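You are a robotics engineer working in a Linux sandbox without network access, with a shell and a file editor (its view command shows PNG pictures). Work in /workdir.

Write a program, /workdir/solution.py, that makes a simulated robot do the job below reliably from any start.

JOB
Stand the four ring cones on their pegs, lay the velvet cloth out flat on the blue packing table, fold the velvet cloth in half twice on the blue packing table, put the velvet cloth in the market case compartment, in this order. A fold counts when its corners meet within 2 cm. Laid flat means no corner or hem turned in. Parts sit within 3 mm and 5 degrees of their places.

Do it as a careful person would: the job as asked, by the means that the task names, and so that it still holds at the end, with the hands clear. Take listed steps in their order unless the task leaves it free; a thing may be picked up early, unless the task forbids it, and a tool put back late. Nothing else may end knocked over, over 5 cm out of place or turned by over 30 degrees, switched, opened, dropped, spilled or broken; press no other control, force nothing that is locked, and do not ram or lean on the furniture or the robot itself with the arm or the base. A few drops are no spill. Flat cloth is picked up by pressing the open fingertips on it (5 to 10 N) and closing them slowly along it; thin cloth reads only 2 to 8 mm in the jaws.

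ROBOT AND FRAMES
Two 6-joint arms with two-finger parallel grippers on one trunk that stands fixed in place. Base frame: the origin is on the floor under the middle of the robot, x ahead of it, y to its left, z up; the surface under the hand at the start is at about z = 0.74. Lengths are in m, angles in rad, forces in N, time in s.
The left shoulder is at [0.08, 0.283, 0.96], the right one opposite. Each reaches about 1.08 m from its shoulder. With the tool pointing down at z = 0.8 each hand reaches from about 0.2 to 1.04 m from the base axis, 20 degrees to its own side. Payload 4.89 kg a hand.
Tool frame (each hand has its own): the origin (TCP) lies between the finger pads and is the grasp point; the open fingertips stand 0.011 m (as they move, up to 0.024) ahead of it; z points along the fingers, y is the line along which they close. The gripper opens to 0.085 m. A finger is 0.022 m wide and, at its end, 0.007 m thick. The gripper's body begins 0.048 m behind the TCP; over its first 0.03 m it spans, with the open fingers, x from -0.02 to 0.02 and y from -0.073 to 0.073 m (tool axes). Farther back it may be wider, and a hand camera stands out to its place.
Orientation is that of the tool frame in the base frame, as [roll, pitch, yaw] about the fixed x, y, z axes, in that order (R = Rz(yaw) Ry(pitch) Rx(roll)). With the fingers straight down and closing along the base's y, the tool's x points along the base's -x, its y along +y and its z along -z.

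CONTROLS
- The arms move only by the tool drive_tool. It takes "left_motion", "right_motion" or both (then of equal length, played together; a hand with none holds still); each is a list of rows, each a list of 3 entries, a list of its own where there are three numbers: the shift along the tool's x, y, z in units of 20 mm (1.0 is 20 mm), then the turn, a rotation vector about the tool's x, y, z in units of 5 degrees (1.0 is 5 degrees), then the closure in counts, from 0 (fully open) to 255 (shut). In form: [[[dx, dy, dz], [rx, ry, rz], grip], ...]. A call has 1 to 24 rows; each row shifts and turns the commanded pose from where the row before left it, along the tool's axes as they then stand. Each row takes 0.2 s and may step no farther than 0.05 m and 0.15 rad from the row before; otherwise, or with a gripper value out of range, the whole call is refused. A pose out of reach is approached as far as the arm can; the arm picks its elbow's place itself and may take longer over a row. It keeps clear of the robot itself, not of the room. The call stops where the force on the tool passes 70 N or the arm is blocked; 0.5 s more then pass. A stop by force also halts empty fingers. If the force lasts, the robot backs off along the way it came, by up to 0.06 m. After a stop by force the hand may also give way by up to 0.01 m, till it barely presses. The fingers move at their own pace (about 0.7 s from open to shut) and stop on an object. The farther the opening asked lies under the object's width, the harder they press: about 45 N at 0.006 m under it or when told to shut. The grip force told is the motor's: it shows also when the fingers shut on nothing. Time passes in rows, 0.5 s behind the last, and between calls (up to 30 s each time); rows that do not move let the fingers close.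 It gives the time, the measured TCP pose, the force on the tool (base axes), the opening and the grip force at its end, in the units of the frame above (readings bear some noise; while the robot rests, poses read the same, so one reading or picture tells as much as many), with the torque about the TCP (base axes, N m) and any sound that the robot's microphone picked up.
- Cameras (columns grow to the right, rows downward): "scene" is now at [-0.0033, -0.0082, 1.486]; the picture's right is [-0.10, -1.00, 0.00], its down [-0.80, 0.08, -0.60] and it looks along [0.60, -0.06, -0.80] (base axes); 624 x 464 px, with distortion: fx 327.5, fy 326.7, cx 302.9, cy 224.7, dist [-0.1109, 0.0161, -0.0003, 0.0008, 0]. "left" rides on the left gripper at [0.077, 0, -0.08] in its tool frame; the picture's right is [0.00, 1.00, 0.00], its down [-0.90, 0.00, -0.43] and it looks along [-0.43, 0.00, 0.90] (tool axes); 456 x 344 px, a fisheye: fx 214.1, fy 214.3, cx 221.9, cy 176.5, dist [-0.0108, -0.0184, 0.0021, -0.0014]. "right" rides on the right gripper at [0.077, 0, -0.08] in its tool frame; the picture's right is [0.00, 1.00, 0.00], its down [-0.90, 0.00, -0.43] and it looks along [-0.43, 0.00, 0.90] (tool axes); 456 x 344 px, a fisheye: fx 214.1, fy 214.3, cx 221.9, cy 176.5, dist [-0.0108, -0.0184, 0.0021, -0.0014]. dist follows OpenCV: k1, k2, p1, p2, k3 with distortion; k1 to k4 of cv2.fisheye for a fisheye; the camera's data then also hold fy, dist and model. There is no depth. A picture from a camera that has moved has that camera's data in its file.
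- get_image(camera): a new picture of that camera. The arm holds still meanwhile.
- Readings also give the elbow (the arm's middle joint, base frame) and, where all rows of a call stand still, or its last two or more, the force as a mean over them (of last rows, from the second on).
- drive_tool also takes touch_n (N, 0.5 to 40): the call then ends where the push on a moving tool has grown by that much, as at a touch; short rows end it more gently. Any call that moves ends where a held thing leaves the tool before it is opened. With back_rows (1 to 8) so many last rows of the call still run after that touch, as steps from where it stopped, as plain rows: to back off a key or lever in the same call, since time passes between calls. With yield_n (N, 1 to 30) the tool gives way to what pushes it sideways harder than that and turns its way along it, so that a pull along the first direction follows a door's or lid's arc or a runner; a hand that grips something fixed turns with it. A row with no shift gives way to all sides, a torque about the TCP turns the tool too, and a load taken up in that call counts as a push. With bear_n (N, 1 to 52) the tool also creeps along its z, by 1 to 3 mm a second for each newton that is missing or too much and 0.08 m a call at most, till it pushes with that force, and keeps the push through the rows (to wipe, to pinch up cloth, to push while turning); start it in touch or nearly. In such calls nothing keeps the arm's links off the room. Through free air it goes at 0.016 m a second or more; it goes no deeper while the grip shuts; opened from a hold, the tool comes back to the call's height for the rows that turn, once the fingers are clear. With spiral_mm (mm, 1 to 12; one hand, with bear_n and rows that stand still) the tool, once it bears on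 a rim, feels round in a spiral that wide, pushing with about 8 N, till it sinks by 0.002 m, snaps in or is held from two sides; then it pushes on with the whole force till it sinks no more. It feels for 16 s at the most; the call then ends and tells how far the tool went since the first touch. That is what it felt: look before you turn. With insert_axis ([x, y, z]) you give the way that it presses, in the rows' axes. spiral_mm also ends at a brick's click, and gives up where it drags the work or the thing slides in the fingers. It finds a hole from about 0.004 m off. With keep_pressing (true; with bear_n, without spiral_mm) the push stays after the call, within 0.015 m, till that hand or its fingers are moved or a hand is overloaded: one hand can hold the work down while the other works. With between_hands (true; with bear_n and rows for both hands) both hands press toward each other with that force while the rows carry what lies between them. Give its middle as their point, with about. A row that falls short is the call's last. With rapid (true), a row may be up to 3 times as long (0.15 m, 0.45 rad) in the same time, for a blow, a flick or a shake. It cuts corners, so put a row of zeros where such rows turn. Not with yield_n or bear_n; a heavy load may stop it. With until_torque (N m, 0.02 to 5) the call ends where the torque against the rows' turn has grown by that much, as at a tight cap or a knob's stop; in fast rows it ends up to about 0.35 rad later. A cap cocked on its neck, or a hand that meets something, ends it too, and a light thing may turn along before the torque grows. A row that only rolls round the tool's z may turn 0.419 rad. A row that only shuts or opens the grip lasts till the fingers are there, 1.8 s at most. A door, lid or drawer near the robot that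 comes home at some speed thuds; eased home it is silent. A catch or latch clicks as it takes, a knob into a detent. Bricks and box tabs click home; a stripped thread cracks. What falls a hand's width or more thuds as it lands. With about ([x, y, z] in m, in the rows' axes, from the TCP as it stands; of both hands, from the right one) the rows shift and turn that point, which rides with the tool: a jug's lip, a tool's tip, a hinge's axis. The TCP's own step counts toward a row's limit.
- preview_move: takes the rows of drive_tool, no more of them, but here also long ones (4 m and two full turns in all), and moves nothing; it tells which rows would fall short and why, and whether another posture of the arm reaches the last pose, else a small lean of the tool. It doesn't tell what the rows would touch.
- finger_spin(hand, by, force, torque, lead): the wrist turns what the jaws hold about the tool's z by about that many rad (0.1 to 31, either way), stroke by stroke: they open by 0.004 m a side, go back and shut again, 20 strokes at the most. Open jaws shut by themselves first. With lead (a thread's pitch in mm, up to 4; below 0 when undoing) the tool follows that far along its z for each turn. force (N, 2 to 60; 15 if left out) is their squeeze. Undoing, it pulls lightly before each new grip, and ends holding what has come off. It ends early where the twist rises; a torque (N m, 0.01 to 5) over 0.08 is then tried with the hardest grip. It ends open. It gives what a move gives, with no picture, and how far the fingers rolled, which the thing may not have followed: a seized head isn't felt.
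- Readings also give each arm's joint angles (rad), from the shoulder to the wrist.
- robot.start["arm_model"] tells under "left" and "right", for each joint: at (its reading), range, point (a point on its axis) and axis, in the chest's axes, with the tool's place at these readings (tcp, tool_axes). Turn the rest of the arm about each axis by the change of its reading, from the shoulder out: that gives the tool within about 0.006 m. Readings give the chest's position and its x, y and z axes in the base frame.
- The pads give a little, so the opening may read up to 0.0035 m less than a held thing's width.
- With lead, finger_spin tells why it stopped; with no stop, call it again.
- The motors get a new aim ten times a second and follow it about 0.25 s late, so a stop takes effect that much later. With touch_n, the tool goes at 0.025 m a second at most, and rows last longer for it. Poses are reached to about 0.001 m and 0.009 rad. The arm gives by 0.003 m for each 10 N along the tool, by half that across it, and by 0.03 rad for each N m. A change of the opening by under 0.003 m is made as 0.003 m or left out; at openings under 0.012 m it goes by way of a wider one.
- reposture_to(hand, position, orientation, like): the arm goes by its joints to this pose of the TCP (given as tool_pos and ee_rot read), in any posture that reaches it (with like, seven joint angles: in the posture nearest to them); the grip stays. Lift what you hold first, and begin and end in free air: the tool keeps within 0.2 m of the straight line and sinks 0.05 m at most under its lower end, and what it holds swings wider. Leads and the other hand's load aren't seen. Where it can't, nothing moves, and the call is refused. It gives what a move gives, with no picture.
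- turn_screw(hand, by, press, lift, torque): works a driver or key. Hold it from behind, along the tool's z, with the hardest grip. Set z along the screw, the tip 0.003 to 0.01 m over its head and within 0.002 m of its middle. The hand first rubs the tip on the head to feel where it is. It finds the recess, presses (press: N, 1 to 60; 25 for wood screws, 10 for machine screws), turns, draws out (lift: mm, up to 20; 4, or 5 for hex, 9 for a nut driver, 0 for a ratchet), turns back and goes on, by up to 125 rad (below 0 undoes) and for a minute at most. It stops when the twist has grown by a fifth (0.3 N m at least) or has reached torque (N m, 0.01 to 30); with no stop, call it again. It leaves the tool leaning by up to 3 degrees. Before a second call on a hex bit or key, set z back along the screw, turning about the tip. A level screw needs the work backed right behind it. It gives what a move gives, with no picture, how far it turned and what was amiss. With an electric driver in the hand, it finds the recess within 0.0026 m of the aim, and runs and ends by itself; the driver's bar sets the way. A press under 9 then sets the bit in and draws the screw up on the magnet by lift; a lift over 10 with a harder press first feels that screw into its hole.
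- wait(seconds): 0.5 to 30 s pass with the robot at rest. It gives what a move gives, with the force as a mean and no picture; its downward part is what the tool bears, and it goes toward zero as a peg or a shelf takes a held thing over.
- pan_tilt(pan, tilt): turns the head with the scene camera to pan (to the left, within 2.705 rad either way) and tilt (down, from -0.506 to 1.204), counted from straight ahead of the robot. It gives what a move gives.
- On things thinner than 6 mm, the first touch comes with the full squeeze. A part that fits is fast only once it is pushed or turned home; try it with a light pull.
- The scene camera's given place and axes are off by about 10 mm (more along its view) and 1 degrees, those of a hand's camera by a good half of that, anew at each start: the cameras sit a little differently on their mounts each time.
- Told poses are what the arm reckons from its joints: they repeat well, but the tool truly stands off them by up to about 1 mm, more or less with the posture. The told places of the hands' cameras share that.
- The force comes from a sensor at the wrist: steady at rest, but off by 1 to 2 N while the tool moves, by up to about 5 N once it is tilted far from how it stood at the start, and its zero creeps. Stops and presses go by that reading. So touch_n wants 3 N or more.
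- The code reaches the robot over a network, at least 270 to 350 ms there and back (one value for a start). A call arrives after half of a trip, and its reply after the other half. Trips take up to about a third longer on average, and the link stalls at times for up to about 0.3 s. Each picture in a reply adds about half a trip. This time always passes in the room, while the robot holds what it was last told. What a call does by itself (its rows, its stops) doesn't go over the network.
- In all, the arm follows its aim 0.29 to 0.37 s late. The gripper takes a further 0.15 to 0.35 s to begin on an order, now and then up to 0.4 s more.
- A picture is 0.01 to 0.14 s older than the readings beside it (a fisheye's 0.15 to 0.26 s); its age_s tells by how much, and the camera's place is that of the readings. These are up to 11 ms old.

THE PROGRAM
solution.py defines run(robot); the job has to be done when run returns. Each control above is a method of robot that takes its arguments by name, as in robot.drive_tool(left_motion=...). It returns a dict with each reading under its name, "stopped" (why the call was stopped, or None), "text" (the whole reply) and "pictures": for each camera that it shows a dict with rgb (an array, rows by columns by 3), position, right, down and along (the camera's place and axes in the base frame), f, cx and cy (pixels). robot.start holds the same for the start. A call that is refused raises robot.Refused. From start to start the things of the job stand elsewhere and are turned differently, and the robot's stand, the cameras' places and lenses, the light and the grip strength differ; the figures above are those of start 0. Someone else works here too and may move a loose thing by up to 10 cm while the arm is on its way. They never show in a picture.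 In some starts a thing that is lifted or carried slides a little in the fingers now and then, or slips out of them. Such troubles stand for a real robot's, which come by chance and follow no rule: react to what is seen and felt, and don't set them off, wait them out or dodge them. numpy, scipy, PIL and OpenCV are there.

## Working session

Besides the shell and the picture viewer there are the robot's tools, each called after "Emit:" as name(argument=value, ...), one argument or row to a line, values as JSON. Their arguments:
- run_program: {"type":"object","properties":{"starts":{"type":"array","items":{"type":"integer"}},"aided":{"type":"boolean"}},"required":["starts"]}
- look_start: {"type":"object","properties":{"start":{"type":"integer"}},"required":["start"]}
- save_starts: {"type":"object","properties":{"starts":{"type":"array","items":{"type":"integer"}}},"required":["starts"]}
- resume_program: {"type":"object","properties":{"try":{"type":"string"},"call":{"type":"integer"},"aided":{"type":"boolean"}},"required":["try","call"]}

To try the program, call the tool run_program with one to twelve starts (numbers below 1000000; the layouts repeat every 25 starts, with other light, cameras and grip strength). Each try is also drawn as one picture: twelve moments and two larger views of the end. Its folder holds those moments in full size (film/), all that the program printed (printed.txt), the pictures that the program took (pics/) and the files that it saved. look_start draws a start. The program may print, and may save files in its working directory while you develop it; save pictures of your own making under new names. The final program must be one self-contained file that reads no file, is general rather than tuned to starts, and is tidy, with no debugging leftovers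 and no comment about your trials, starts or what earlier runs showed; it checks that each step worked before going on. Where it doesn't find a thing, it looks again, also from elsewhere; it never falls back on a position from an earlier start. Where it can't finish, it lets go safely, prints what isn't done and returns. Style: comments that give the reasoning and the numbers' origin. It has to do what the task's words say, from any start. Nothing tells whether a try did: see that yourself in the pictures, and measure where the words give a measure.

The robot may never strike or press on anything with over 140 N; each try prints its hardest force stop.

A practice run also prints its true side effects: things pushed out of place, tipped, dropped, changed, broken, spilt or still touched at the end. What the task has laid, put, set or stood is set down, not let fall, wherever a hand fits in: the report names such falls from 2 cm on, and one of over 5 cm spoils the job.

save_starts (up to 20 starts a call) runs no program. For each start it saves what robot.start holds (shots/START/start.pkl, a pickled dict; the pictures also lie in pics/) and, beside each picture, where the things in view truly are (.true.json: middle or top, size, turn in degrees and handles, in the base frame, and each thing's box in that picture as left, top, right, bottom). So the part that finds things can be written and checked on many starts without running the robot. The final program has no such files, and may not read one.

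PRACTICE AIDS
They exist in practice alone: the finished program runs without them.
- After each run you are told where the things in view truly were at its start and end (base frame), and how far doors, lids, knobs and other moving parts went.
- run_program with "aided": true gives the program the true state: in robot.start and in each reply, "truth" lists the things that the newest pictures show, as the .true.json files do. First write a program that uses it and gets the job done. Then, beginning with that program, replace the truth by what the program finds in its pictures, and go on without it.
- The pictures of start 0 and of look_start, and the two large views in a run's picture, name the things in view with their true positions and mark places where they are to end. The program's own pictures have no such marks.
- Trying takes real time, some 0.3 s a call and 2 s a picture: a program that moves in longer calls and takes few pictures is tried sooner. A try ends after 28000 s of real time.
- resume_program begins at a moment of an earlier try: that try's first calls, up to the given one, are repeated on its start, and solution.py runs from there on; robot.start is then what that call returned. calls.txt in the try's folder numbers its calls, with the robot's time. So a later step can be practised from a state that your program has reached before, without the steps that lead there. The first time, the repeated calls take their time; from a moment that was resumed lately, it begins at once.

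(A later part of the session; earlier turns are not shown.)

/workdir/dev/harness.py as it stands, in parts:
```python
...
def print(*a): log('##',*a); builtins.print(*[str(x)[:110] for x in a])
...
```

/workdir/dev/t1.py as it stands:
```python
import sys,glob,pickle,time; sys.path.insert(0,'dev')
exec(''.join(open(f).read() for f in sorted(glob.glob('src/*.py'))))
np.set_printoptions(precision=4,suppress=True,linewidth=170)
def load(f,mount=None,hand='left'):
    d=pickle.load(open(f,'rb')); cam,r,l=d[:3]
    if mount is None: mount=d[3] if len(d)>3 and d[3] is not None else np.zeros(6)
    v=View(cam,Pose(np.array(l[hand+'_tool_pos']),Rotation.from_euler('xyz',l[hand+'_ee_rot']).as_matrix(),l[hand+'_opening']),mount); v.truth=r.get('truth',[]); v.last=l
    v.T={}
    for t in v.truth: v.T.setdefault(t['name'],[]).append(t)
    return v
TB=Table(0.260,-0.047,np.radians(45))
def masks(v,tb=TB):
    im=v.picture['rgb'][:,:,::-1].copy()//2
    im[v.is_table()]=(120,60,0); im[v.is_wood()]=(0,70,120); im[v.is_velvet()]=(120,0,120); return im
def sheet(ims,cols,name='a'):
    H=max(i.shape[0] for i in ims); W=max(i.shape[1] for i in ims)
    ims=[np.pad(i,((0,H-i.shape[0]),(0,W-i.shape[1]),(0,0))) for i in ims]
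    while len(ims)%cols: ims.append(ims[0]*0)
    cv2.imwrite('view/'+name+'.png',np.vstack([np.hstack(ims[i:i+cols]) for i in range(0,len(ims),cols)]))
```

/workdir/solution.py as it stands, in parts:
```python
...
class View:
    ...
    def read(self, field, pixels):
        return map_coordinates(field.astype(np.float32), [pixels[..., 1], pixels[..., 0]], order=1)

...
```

View /workdir/view/a.png

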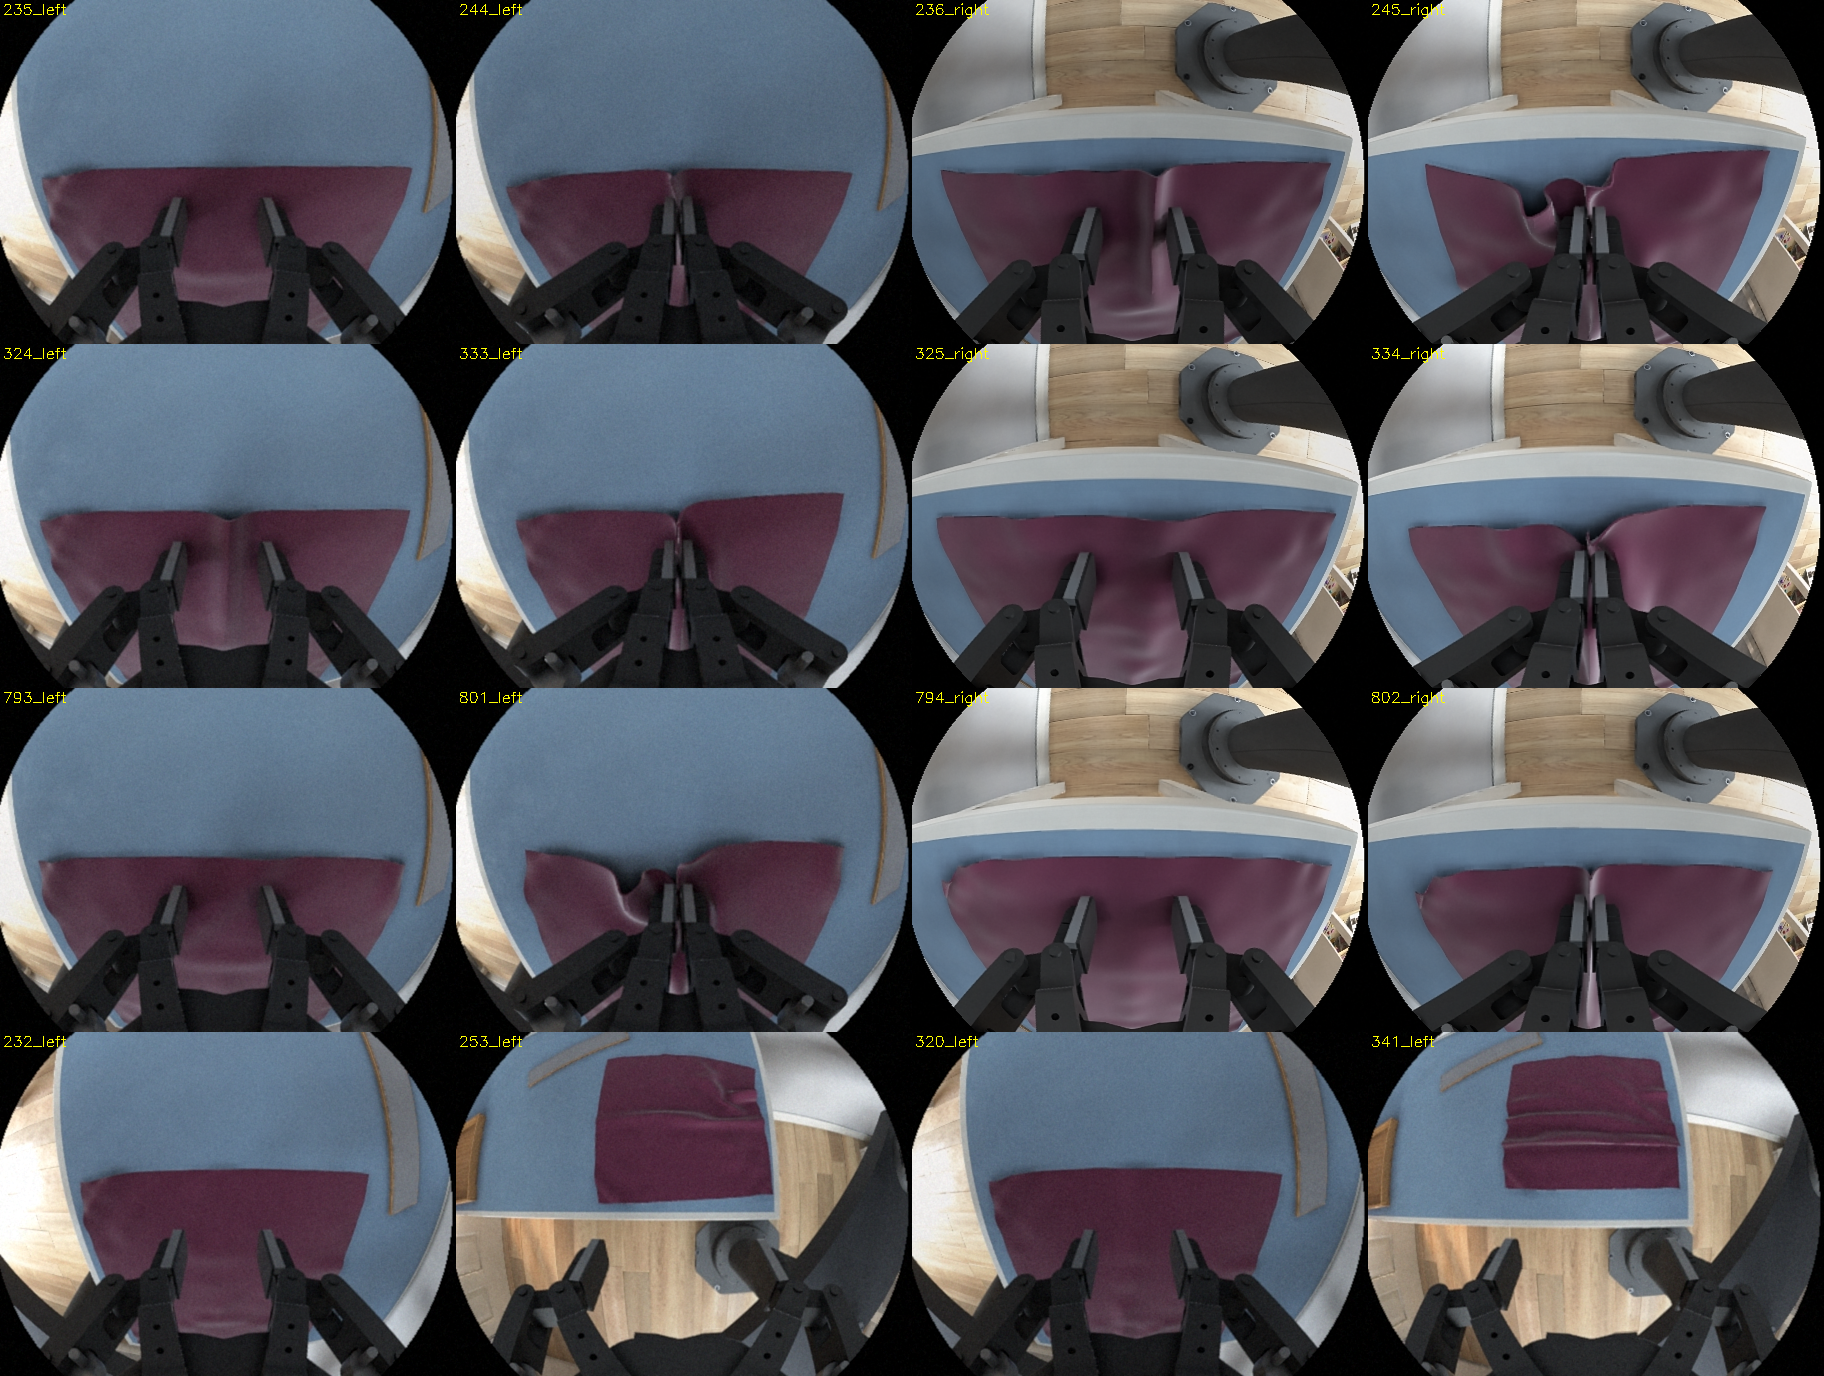

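```bash
cd /workdir; python3 dev/t26.py 077_start1{36..47}; python3 - <<'E'
import numpy as np, itertools
for s,c in {136:[[.53,.161,.761],[.527,.174,.747],[.523,.169,.747],[.528,.17,.751]],137:[[.508,.115,.766],[.503,.118,.747],[.501,.116,.748],[.508,.116,.75]],139:[[.524,.117,.765],[.518,.119,.747],[.517,.118,.749],[.522,.117,.751]]}.items():
    c=np.array(c); D=c[:,None]-c[None]
    print(s, round(np.linalg.norm(D,axis=2).max()*1000,1), 'level', round(np.linalg.norm(D[...,:2],axis=2).max()*1000,1), 'worst case of rounding', round(np.linalg.norm(np.abs(D)+0.001,axis=2).max()*1000,1))
E
for s in $(seq 136 147); do echo $s $(tail -1 runs/077_start$s/calls.txt) '|' $(cat runs/077_start$s/printed.txt | tr '\n' '|' | cut -c1-250); done; ls -la --time-style=full-iso runs | tail -14; nproc
```

```text
136 19.3 level 13.3 worst case of rounding 20.9
137 19.9 level 7.1 worst case of rounding 21.3
139 19.1 level 7.1 worst case of rounding 20.5
136 317 762.6 s drive_tool | cloth, trying again: a hand has no cloth, or too much of it|The cones are on their pegs, and the cloth lies folded twice in the compartment.|
137 277 668.6 s drive_tool | The cones are on their pegs, and the cloth lies folded twice in the compartment.|
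138 296 746.1 s drive_tool | The cones are on their pegs, and the cloth lies folded twice in the compartment.|
139 287 702.5 s drive_tool | The cones are on their pegs, and the cloth lies folded twice in the compartment.|
140 283 660.7 s drive_tool | The cones are on their pegs, and the cloth lies folded twice in the compartment.|
141 274 645.3 s drive_tool | The cones are on their pegs, and the cloth lies folded twice in the compartment.|
142 309 745.8 s drive_tool | cones, trying again: something slipped from the fingers|The cones are on their pegs, and the cloth lies folded twice in the compartment.|
143 297 755.5 s drive_tool | The cones are on their pegs, and the cloth lies folded twice in the compartment.|
144 301 744.2 s drive_tool | The cones are on their pegs, and the cloth lies folded twice in the compartment.|
145 274 622.8 s drive_tool | The cones are on their pegs, and the cloth lies folded twice in the compartment.|
146 283 682.9 s drive_tool | The cones are on their pegs, and the cloth lies folded twice in the compartment.|
147 753 1904.1 s drive_tool | cloth, trying again: a hand has no cloth, or too much of it|cloth, trying again: a hand has no cloth, or too much of it|cloth, trying again: a hand has no cloth, or too much of it|Stopped, because the cloth didn't come to lie as it should. Not done o
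drwxr-xr-x   4 agent agent  4096 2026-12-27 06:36:21.996971774 +0000 076_start134
drwxr-xr-x   4 agent agent  4096 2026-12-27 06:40:47.016984443 +0000 076_start135
drwxr-xr-x   4 agent agent  4096 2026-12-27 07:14:50.277082124 +0000 077_start136
drwxr-xr-x   4 agent agent  4096 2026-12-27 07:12:23.917075127 +0000 077_start137
drwxr-xr-x   4 agent agent  4096 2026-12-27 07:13:45.093079008 +0000 077_start138
drwxr-xr-x   4 agent agent  4096 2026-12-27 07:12:56.629076691 +0000 077_start139
drwxr-xr-x   4 agent agent  4096 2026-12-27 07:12:03.225074138 +0000 077_start140
drwxr-xr-x   4 agent agent  4096 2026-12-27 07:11:38.821072971 +0000 077_start141
drwxr-xr-x   4 agent agent  4096 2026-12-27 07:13:59.521079697 +0000 077_start142
drwxr-xr-x   4 agent agent  4096 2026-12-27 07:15:08.989083018 +0000 077_start143
drwxr-xr-x   4 agent agent  4096 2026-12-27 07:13:46.137079058 +0000 077_start144
drwxr-xr-x   4 agent agent  4096 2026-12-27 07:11:07.197071459 +0000 077_start145
drwxr-xr-x   4 agent agent  4096 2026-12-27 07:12:57.345076725 +0000 077_start146
drwxr-xr-x   4 agent agent  4096 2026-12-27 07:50:05.073183224 +0000 077_start147
2
```

View /workdir/view/a.png

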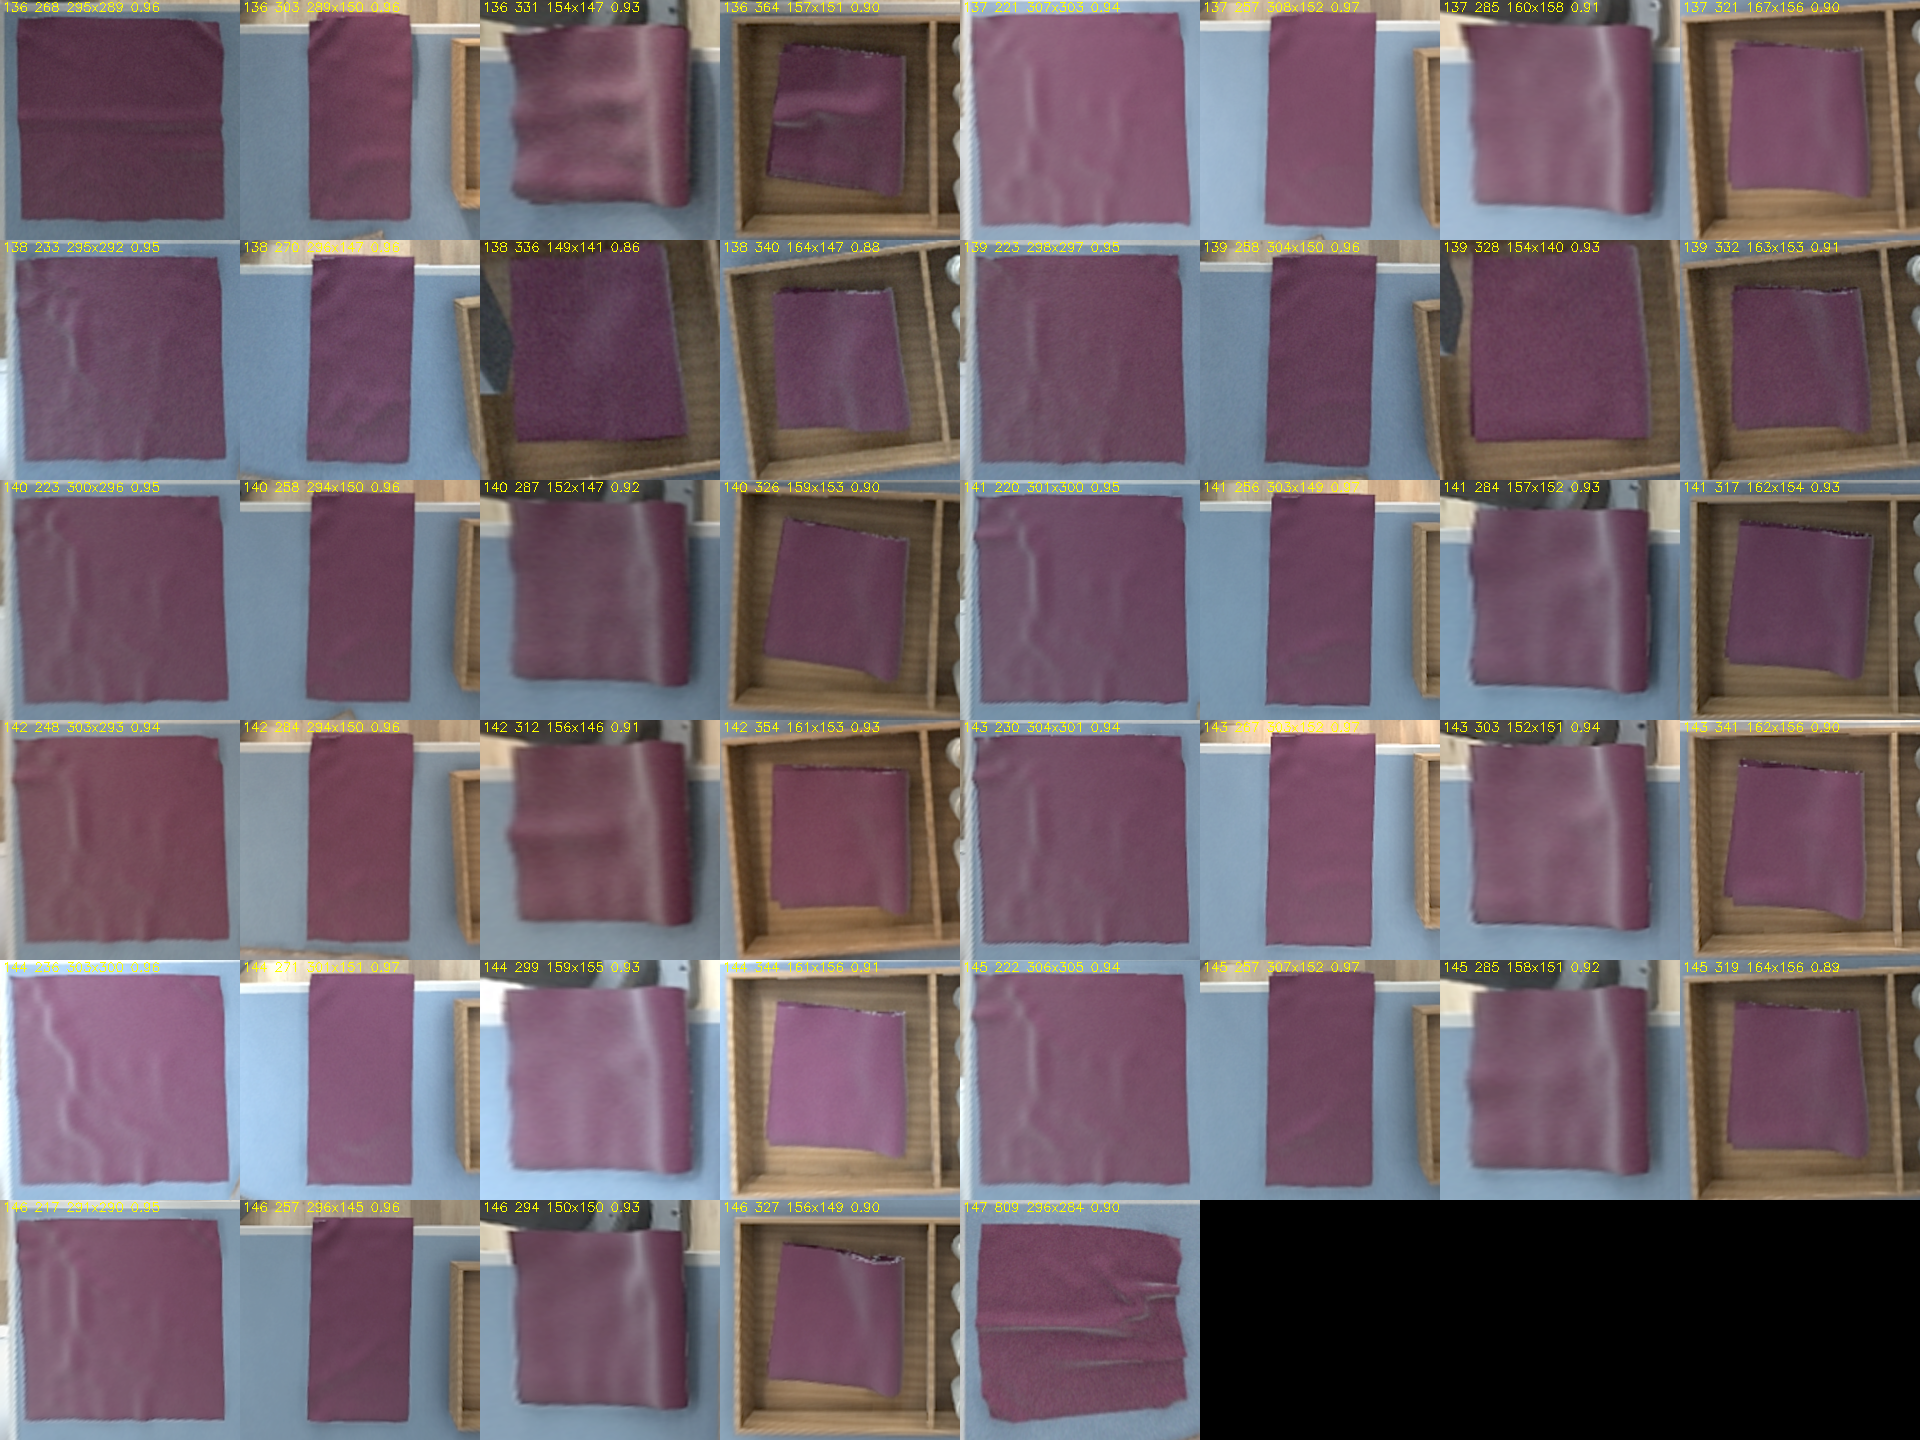

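```bash
cd /workdir; ls runs/077_start140/film; python3 - <<'E'
import cv2,numpy as np,glob
ims=[]
for s in range(136,148):
    im=cv2.imread(f'runs/077_start{s}/film.png')[600:1000,50:590]
    im=cv2.resize(im,(620,459),interpolation=cv2.INTER_CUBIC); cv2.putText(im,str(s),(4,20),0,0.7,(0,255,255),2); ims.append(im)
cv2.imwrite('view/a.png',np.vstack([np.hstack(ims[i:i+3]) for i in range(0,12,3)]))
E
grep -c "too much of it" runs/07[1-7]_start1[0-4]?/printed.txt | grep -v ':0'
```

```text
00_0s.png
01_29s.png
02_62s.png
03_84s.png
04_111s.png
05_144s.png
06_193s.png
07_248s.png
08_315s.png
09_399s.png
10_534s.png
11_661s.png
runs/071_start100/printed.txt:1
runs/072_start117/printed.txt:1
runs/072_start118/printed.txt:1
runs/077_start136/printed.txt:1
runs/077_start147/printed.txt:3
```

View /workdir/view/a.png

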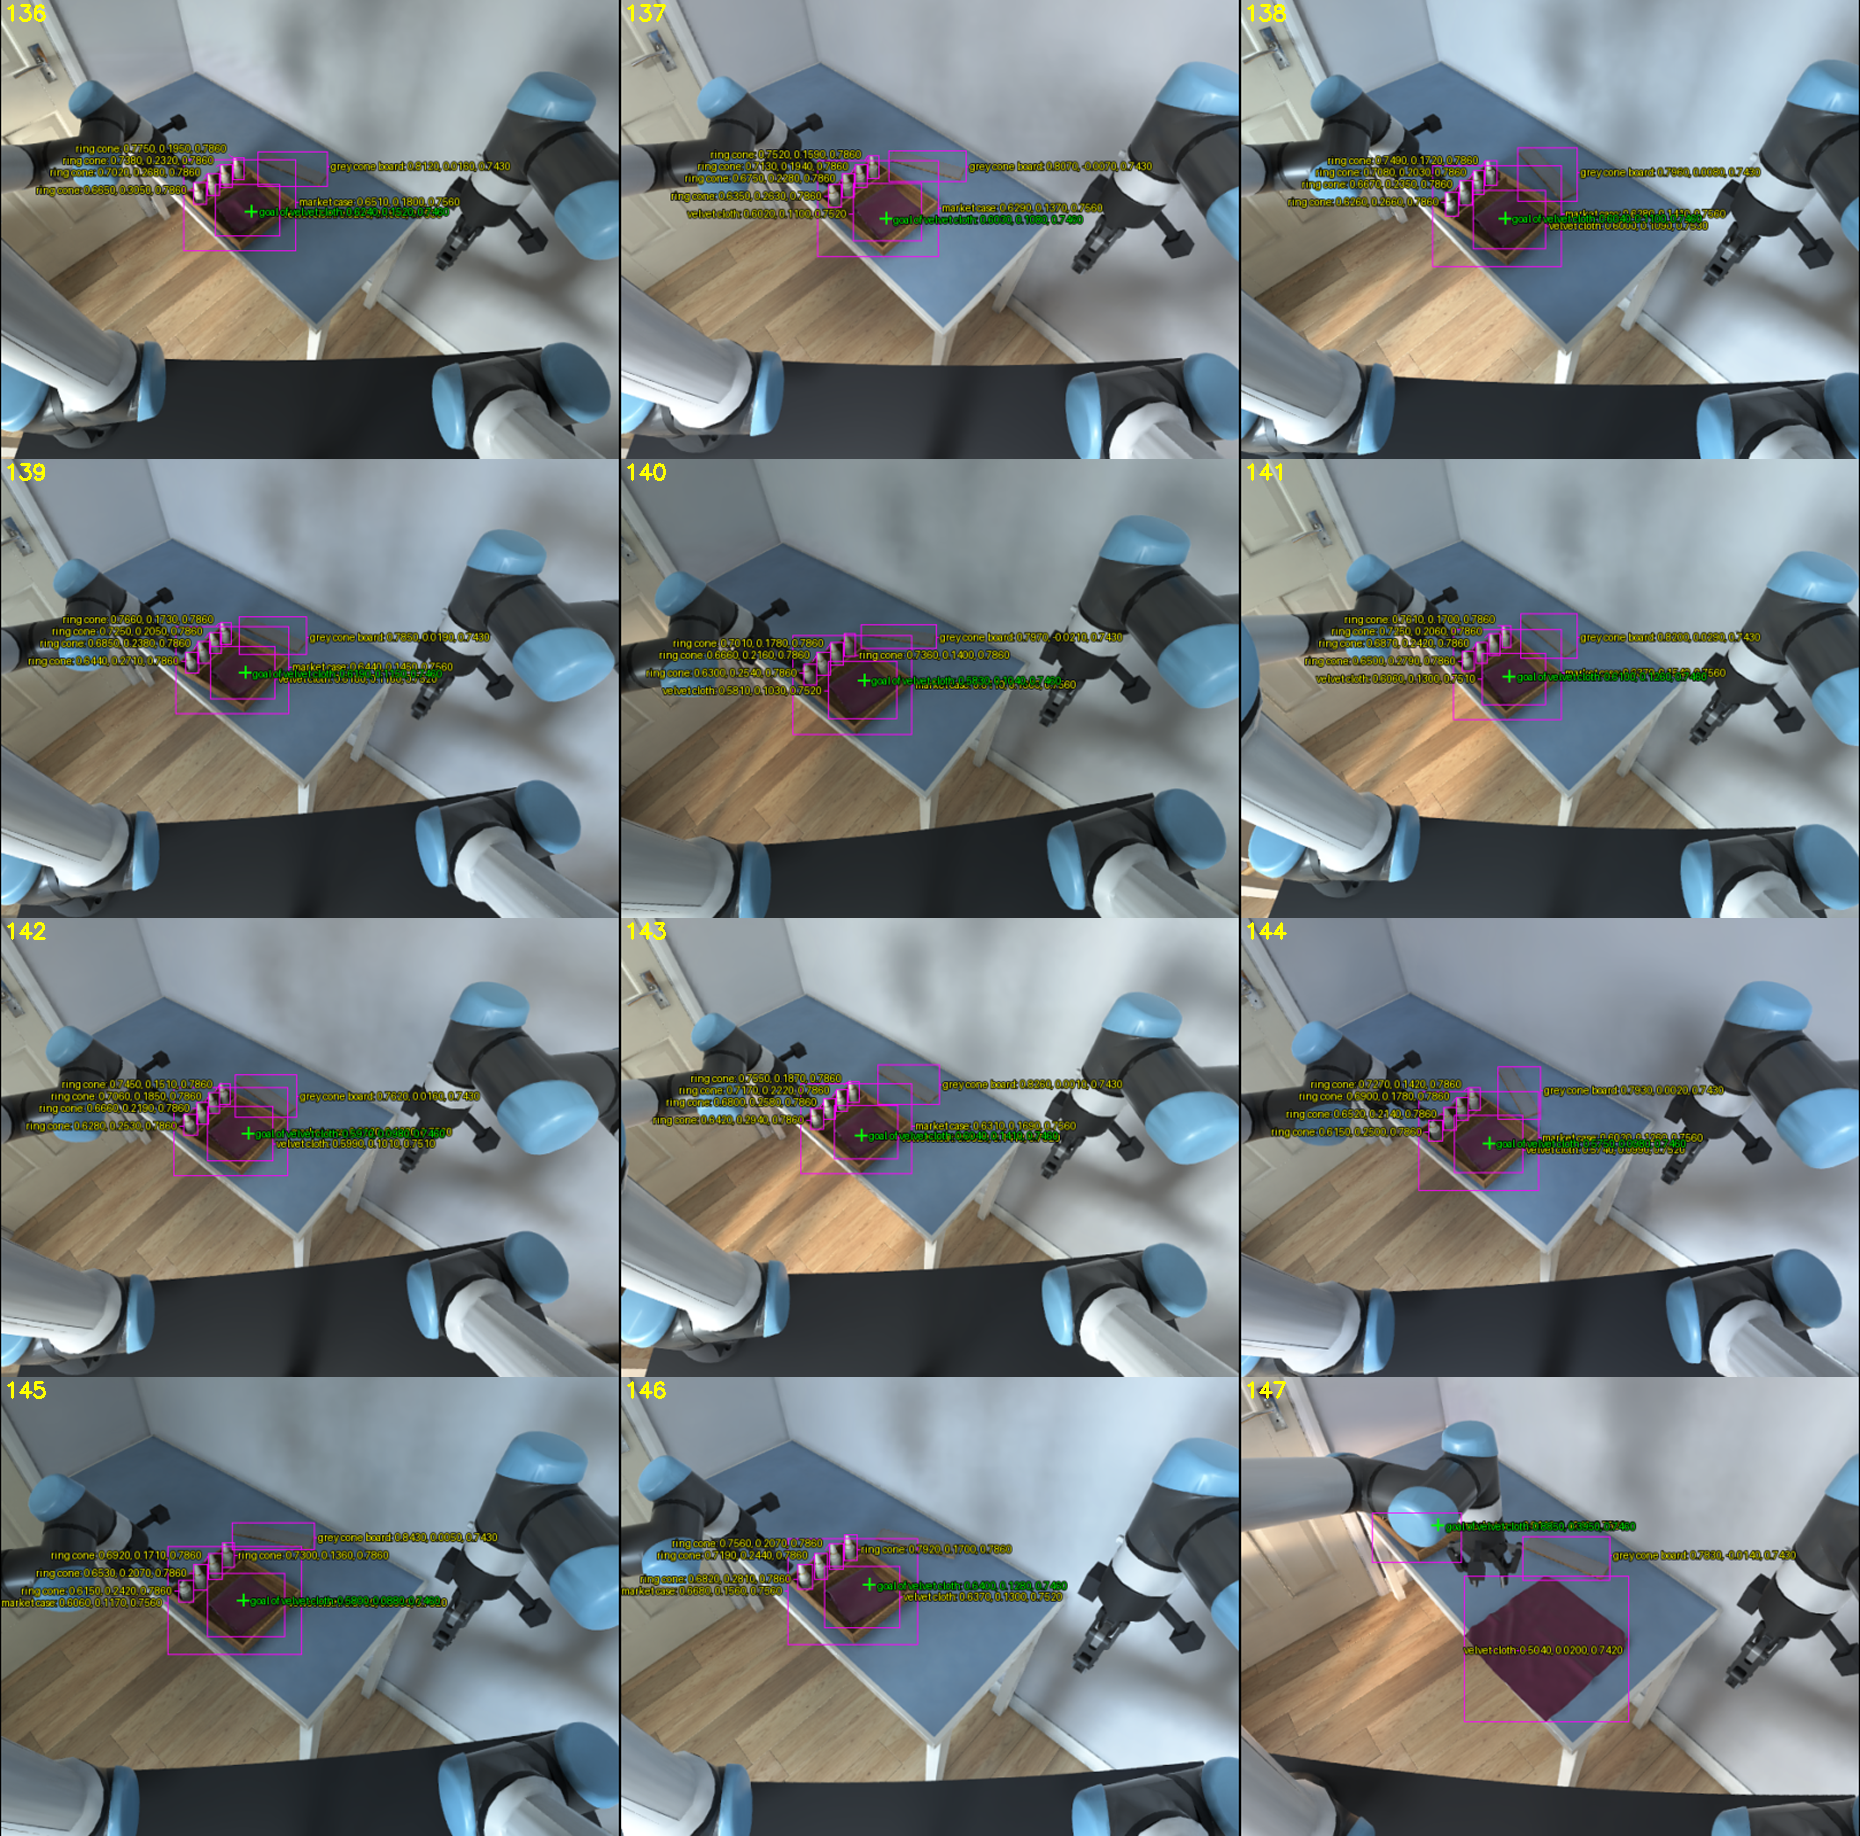

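```bash
cd /workdir; cmp solution.py runs/077_start140/solution.py && echo "identical to the tried file"; python3 -c "import ast;ast.parse(open('solution.py').read());print('parses')"; grep -nE "open\(|pickle|truth|imwrite|np\.load|json" solution.py; grep -n "^import\|^from" solution.py; wc -l solution.py
```

```text
identical to the tried file
parses
7:import itertools
8:from collections import namedtuple
9:from contextlib import suppress
11:import cv2
12:import numpy as np
13:from scipy.ndimage import gaussian_filter1d, map_coordinates
14:from scipy.optimize import least_squares, minimize
15:from scipy.spatial.transform import Rotation
1981 solution.py
```

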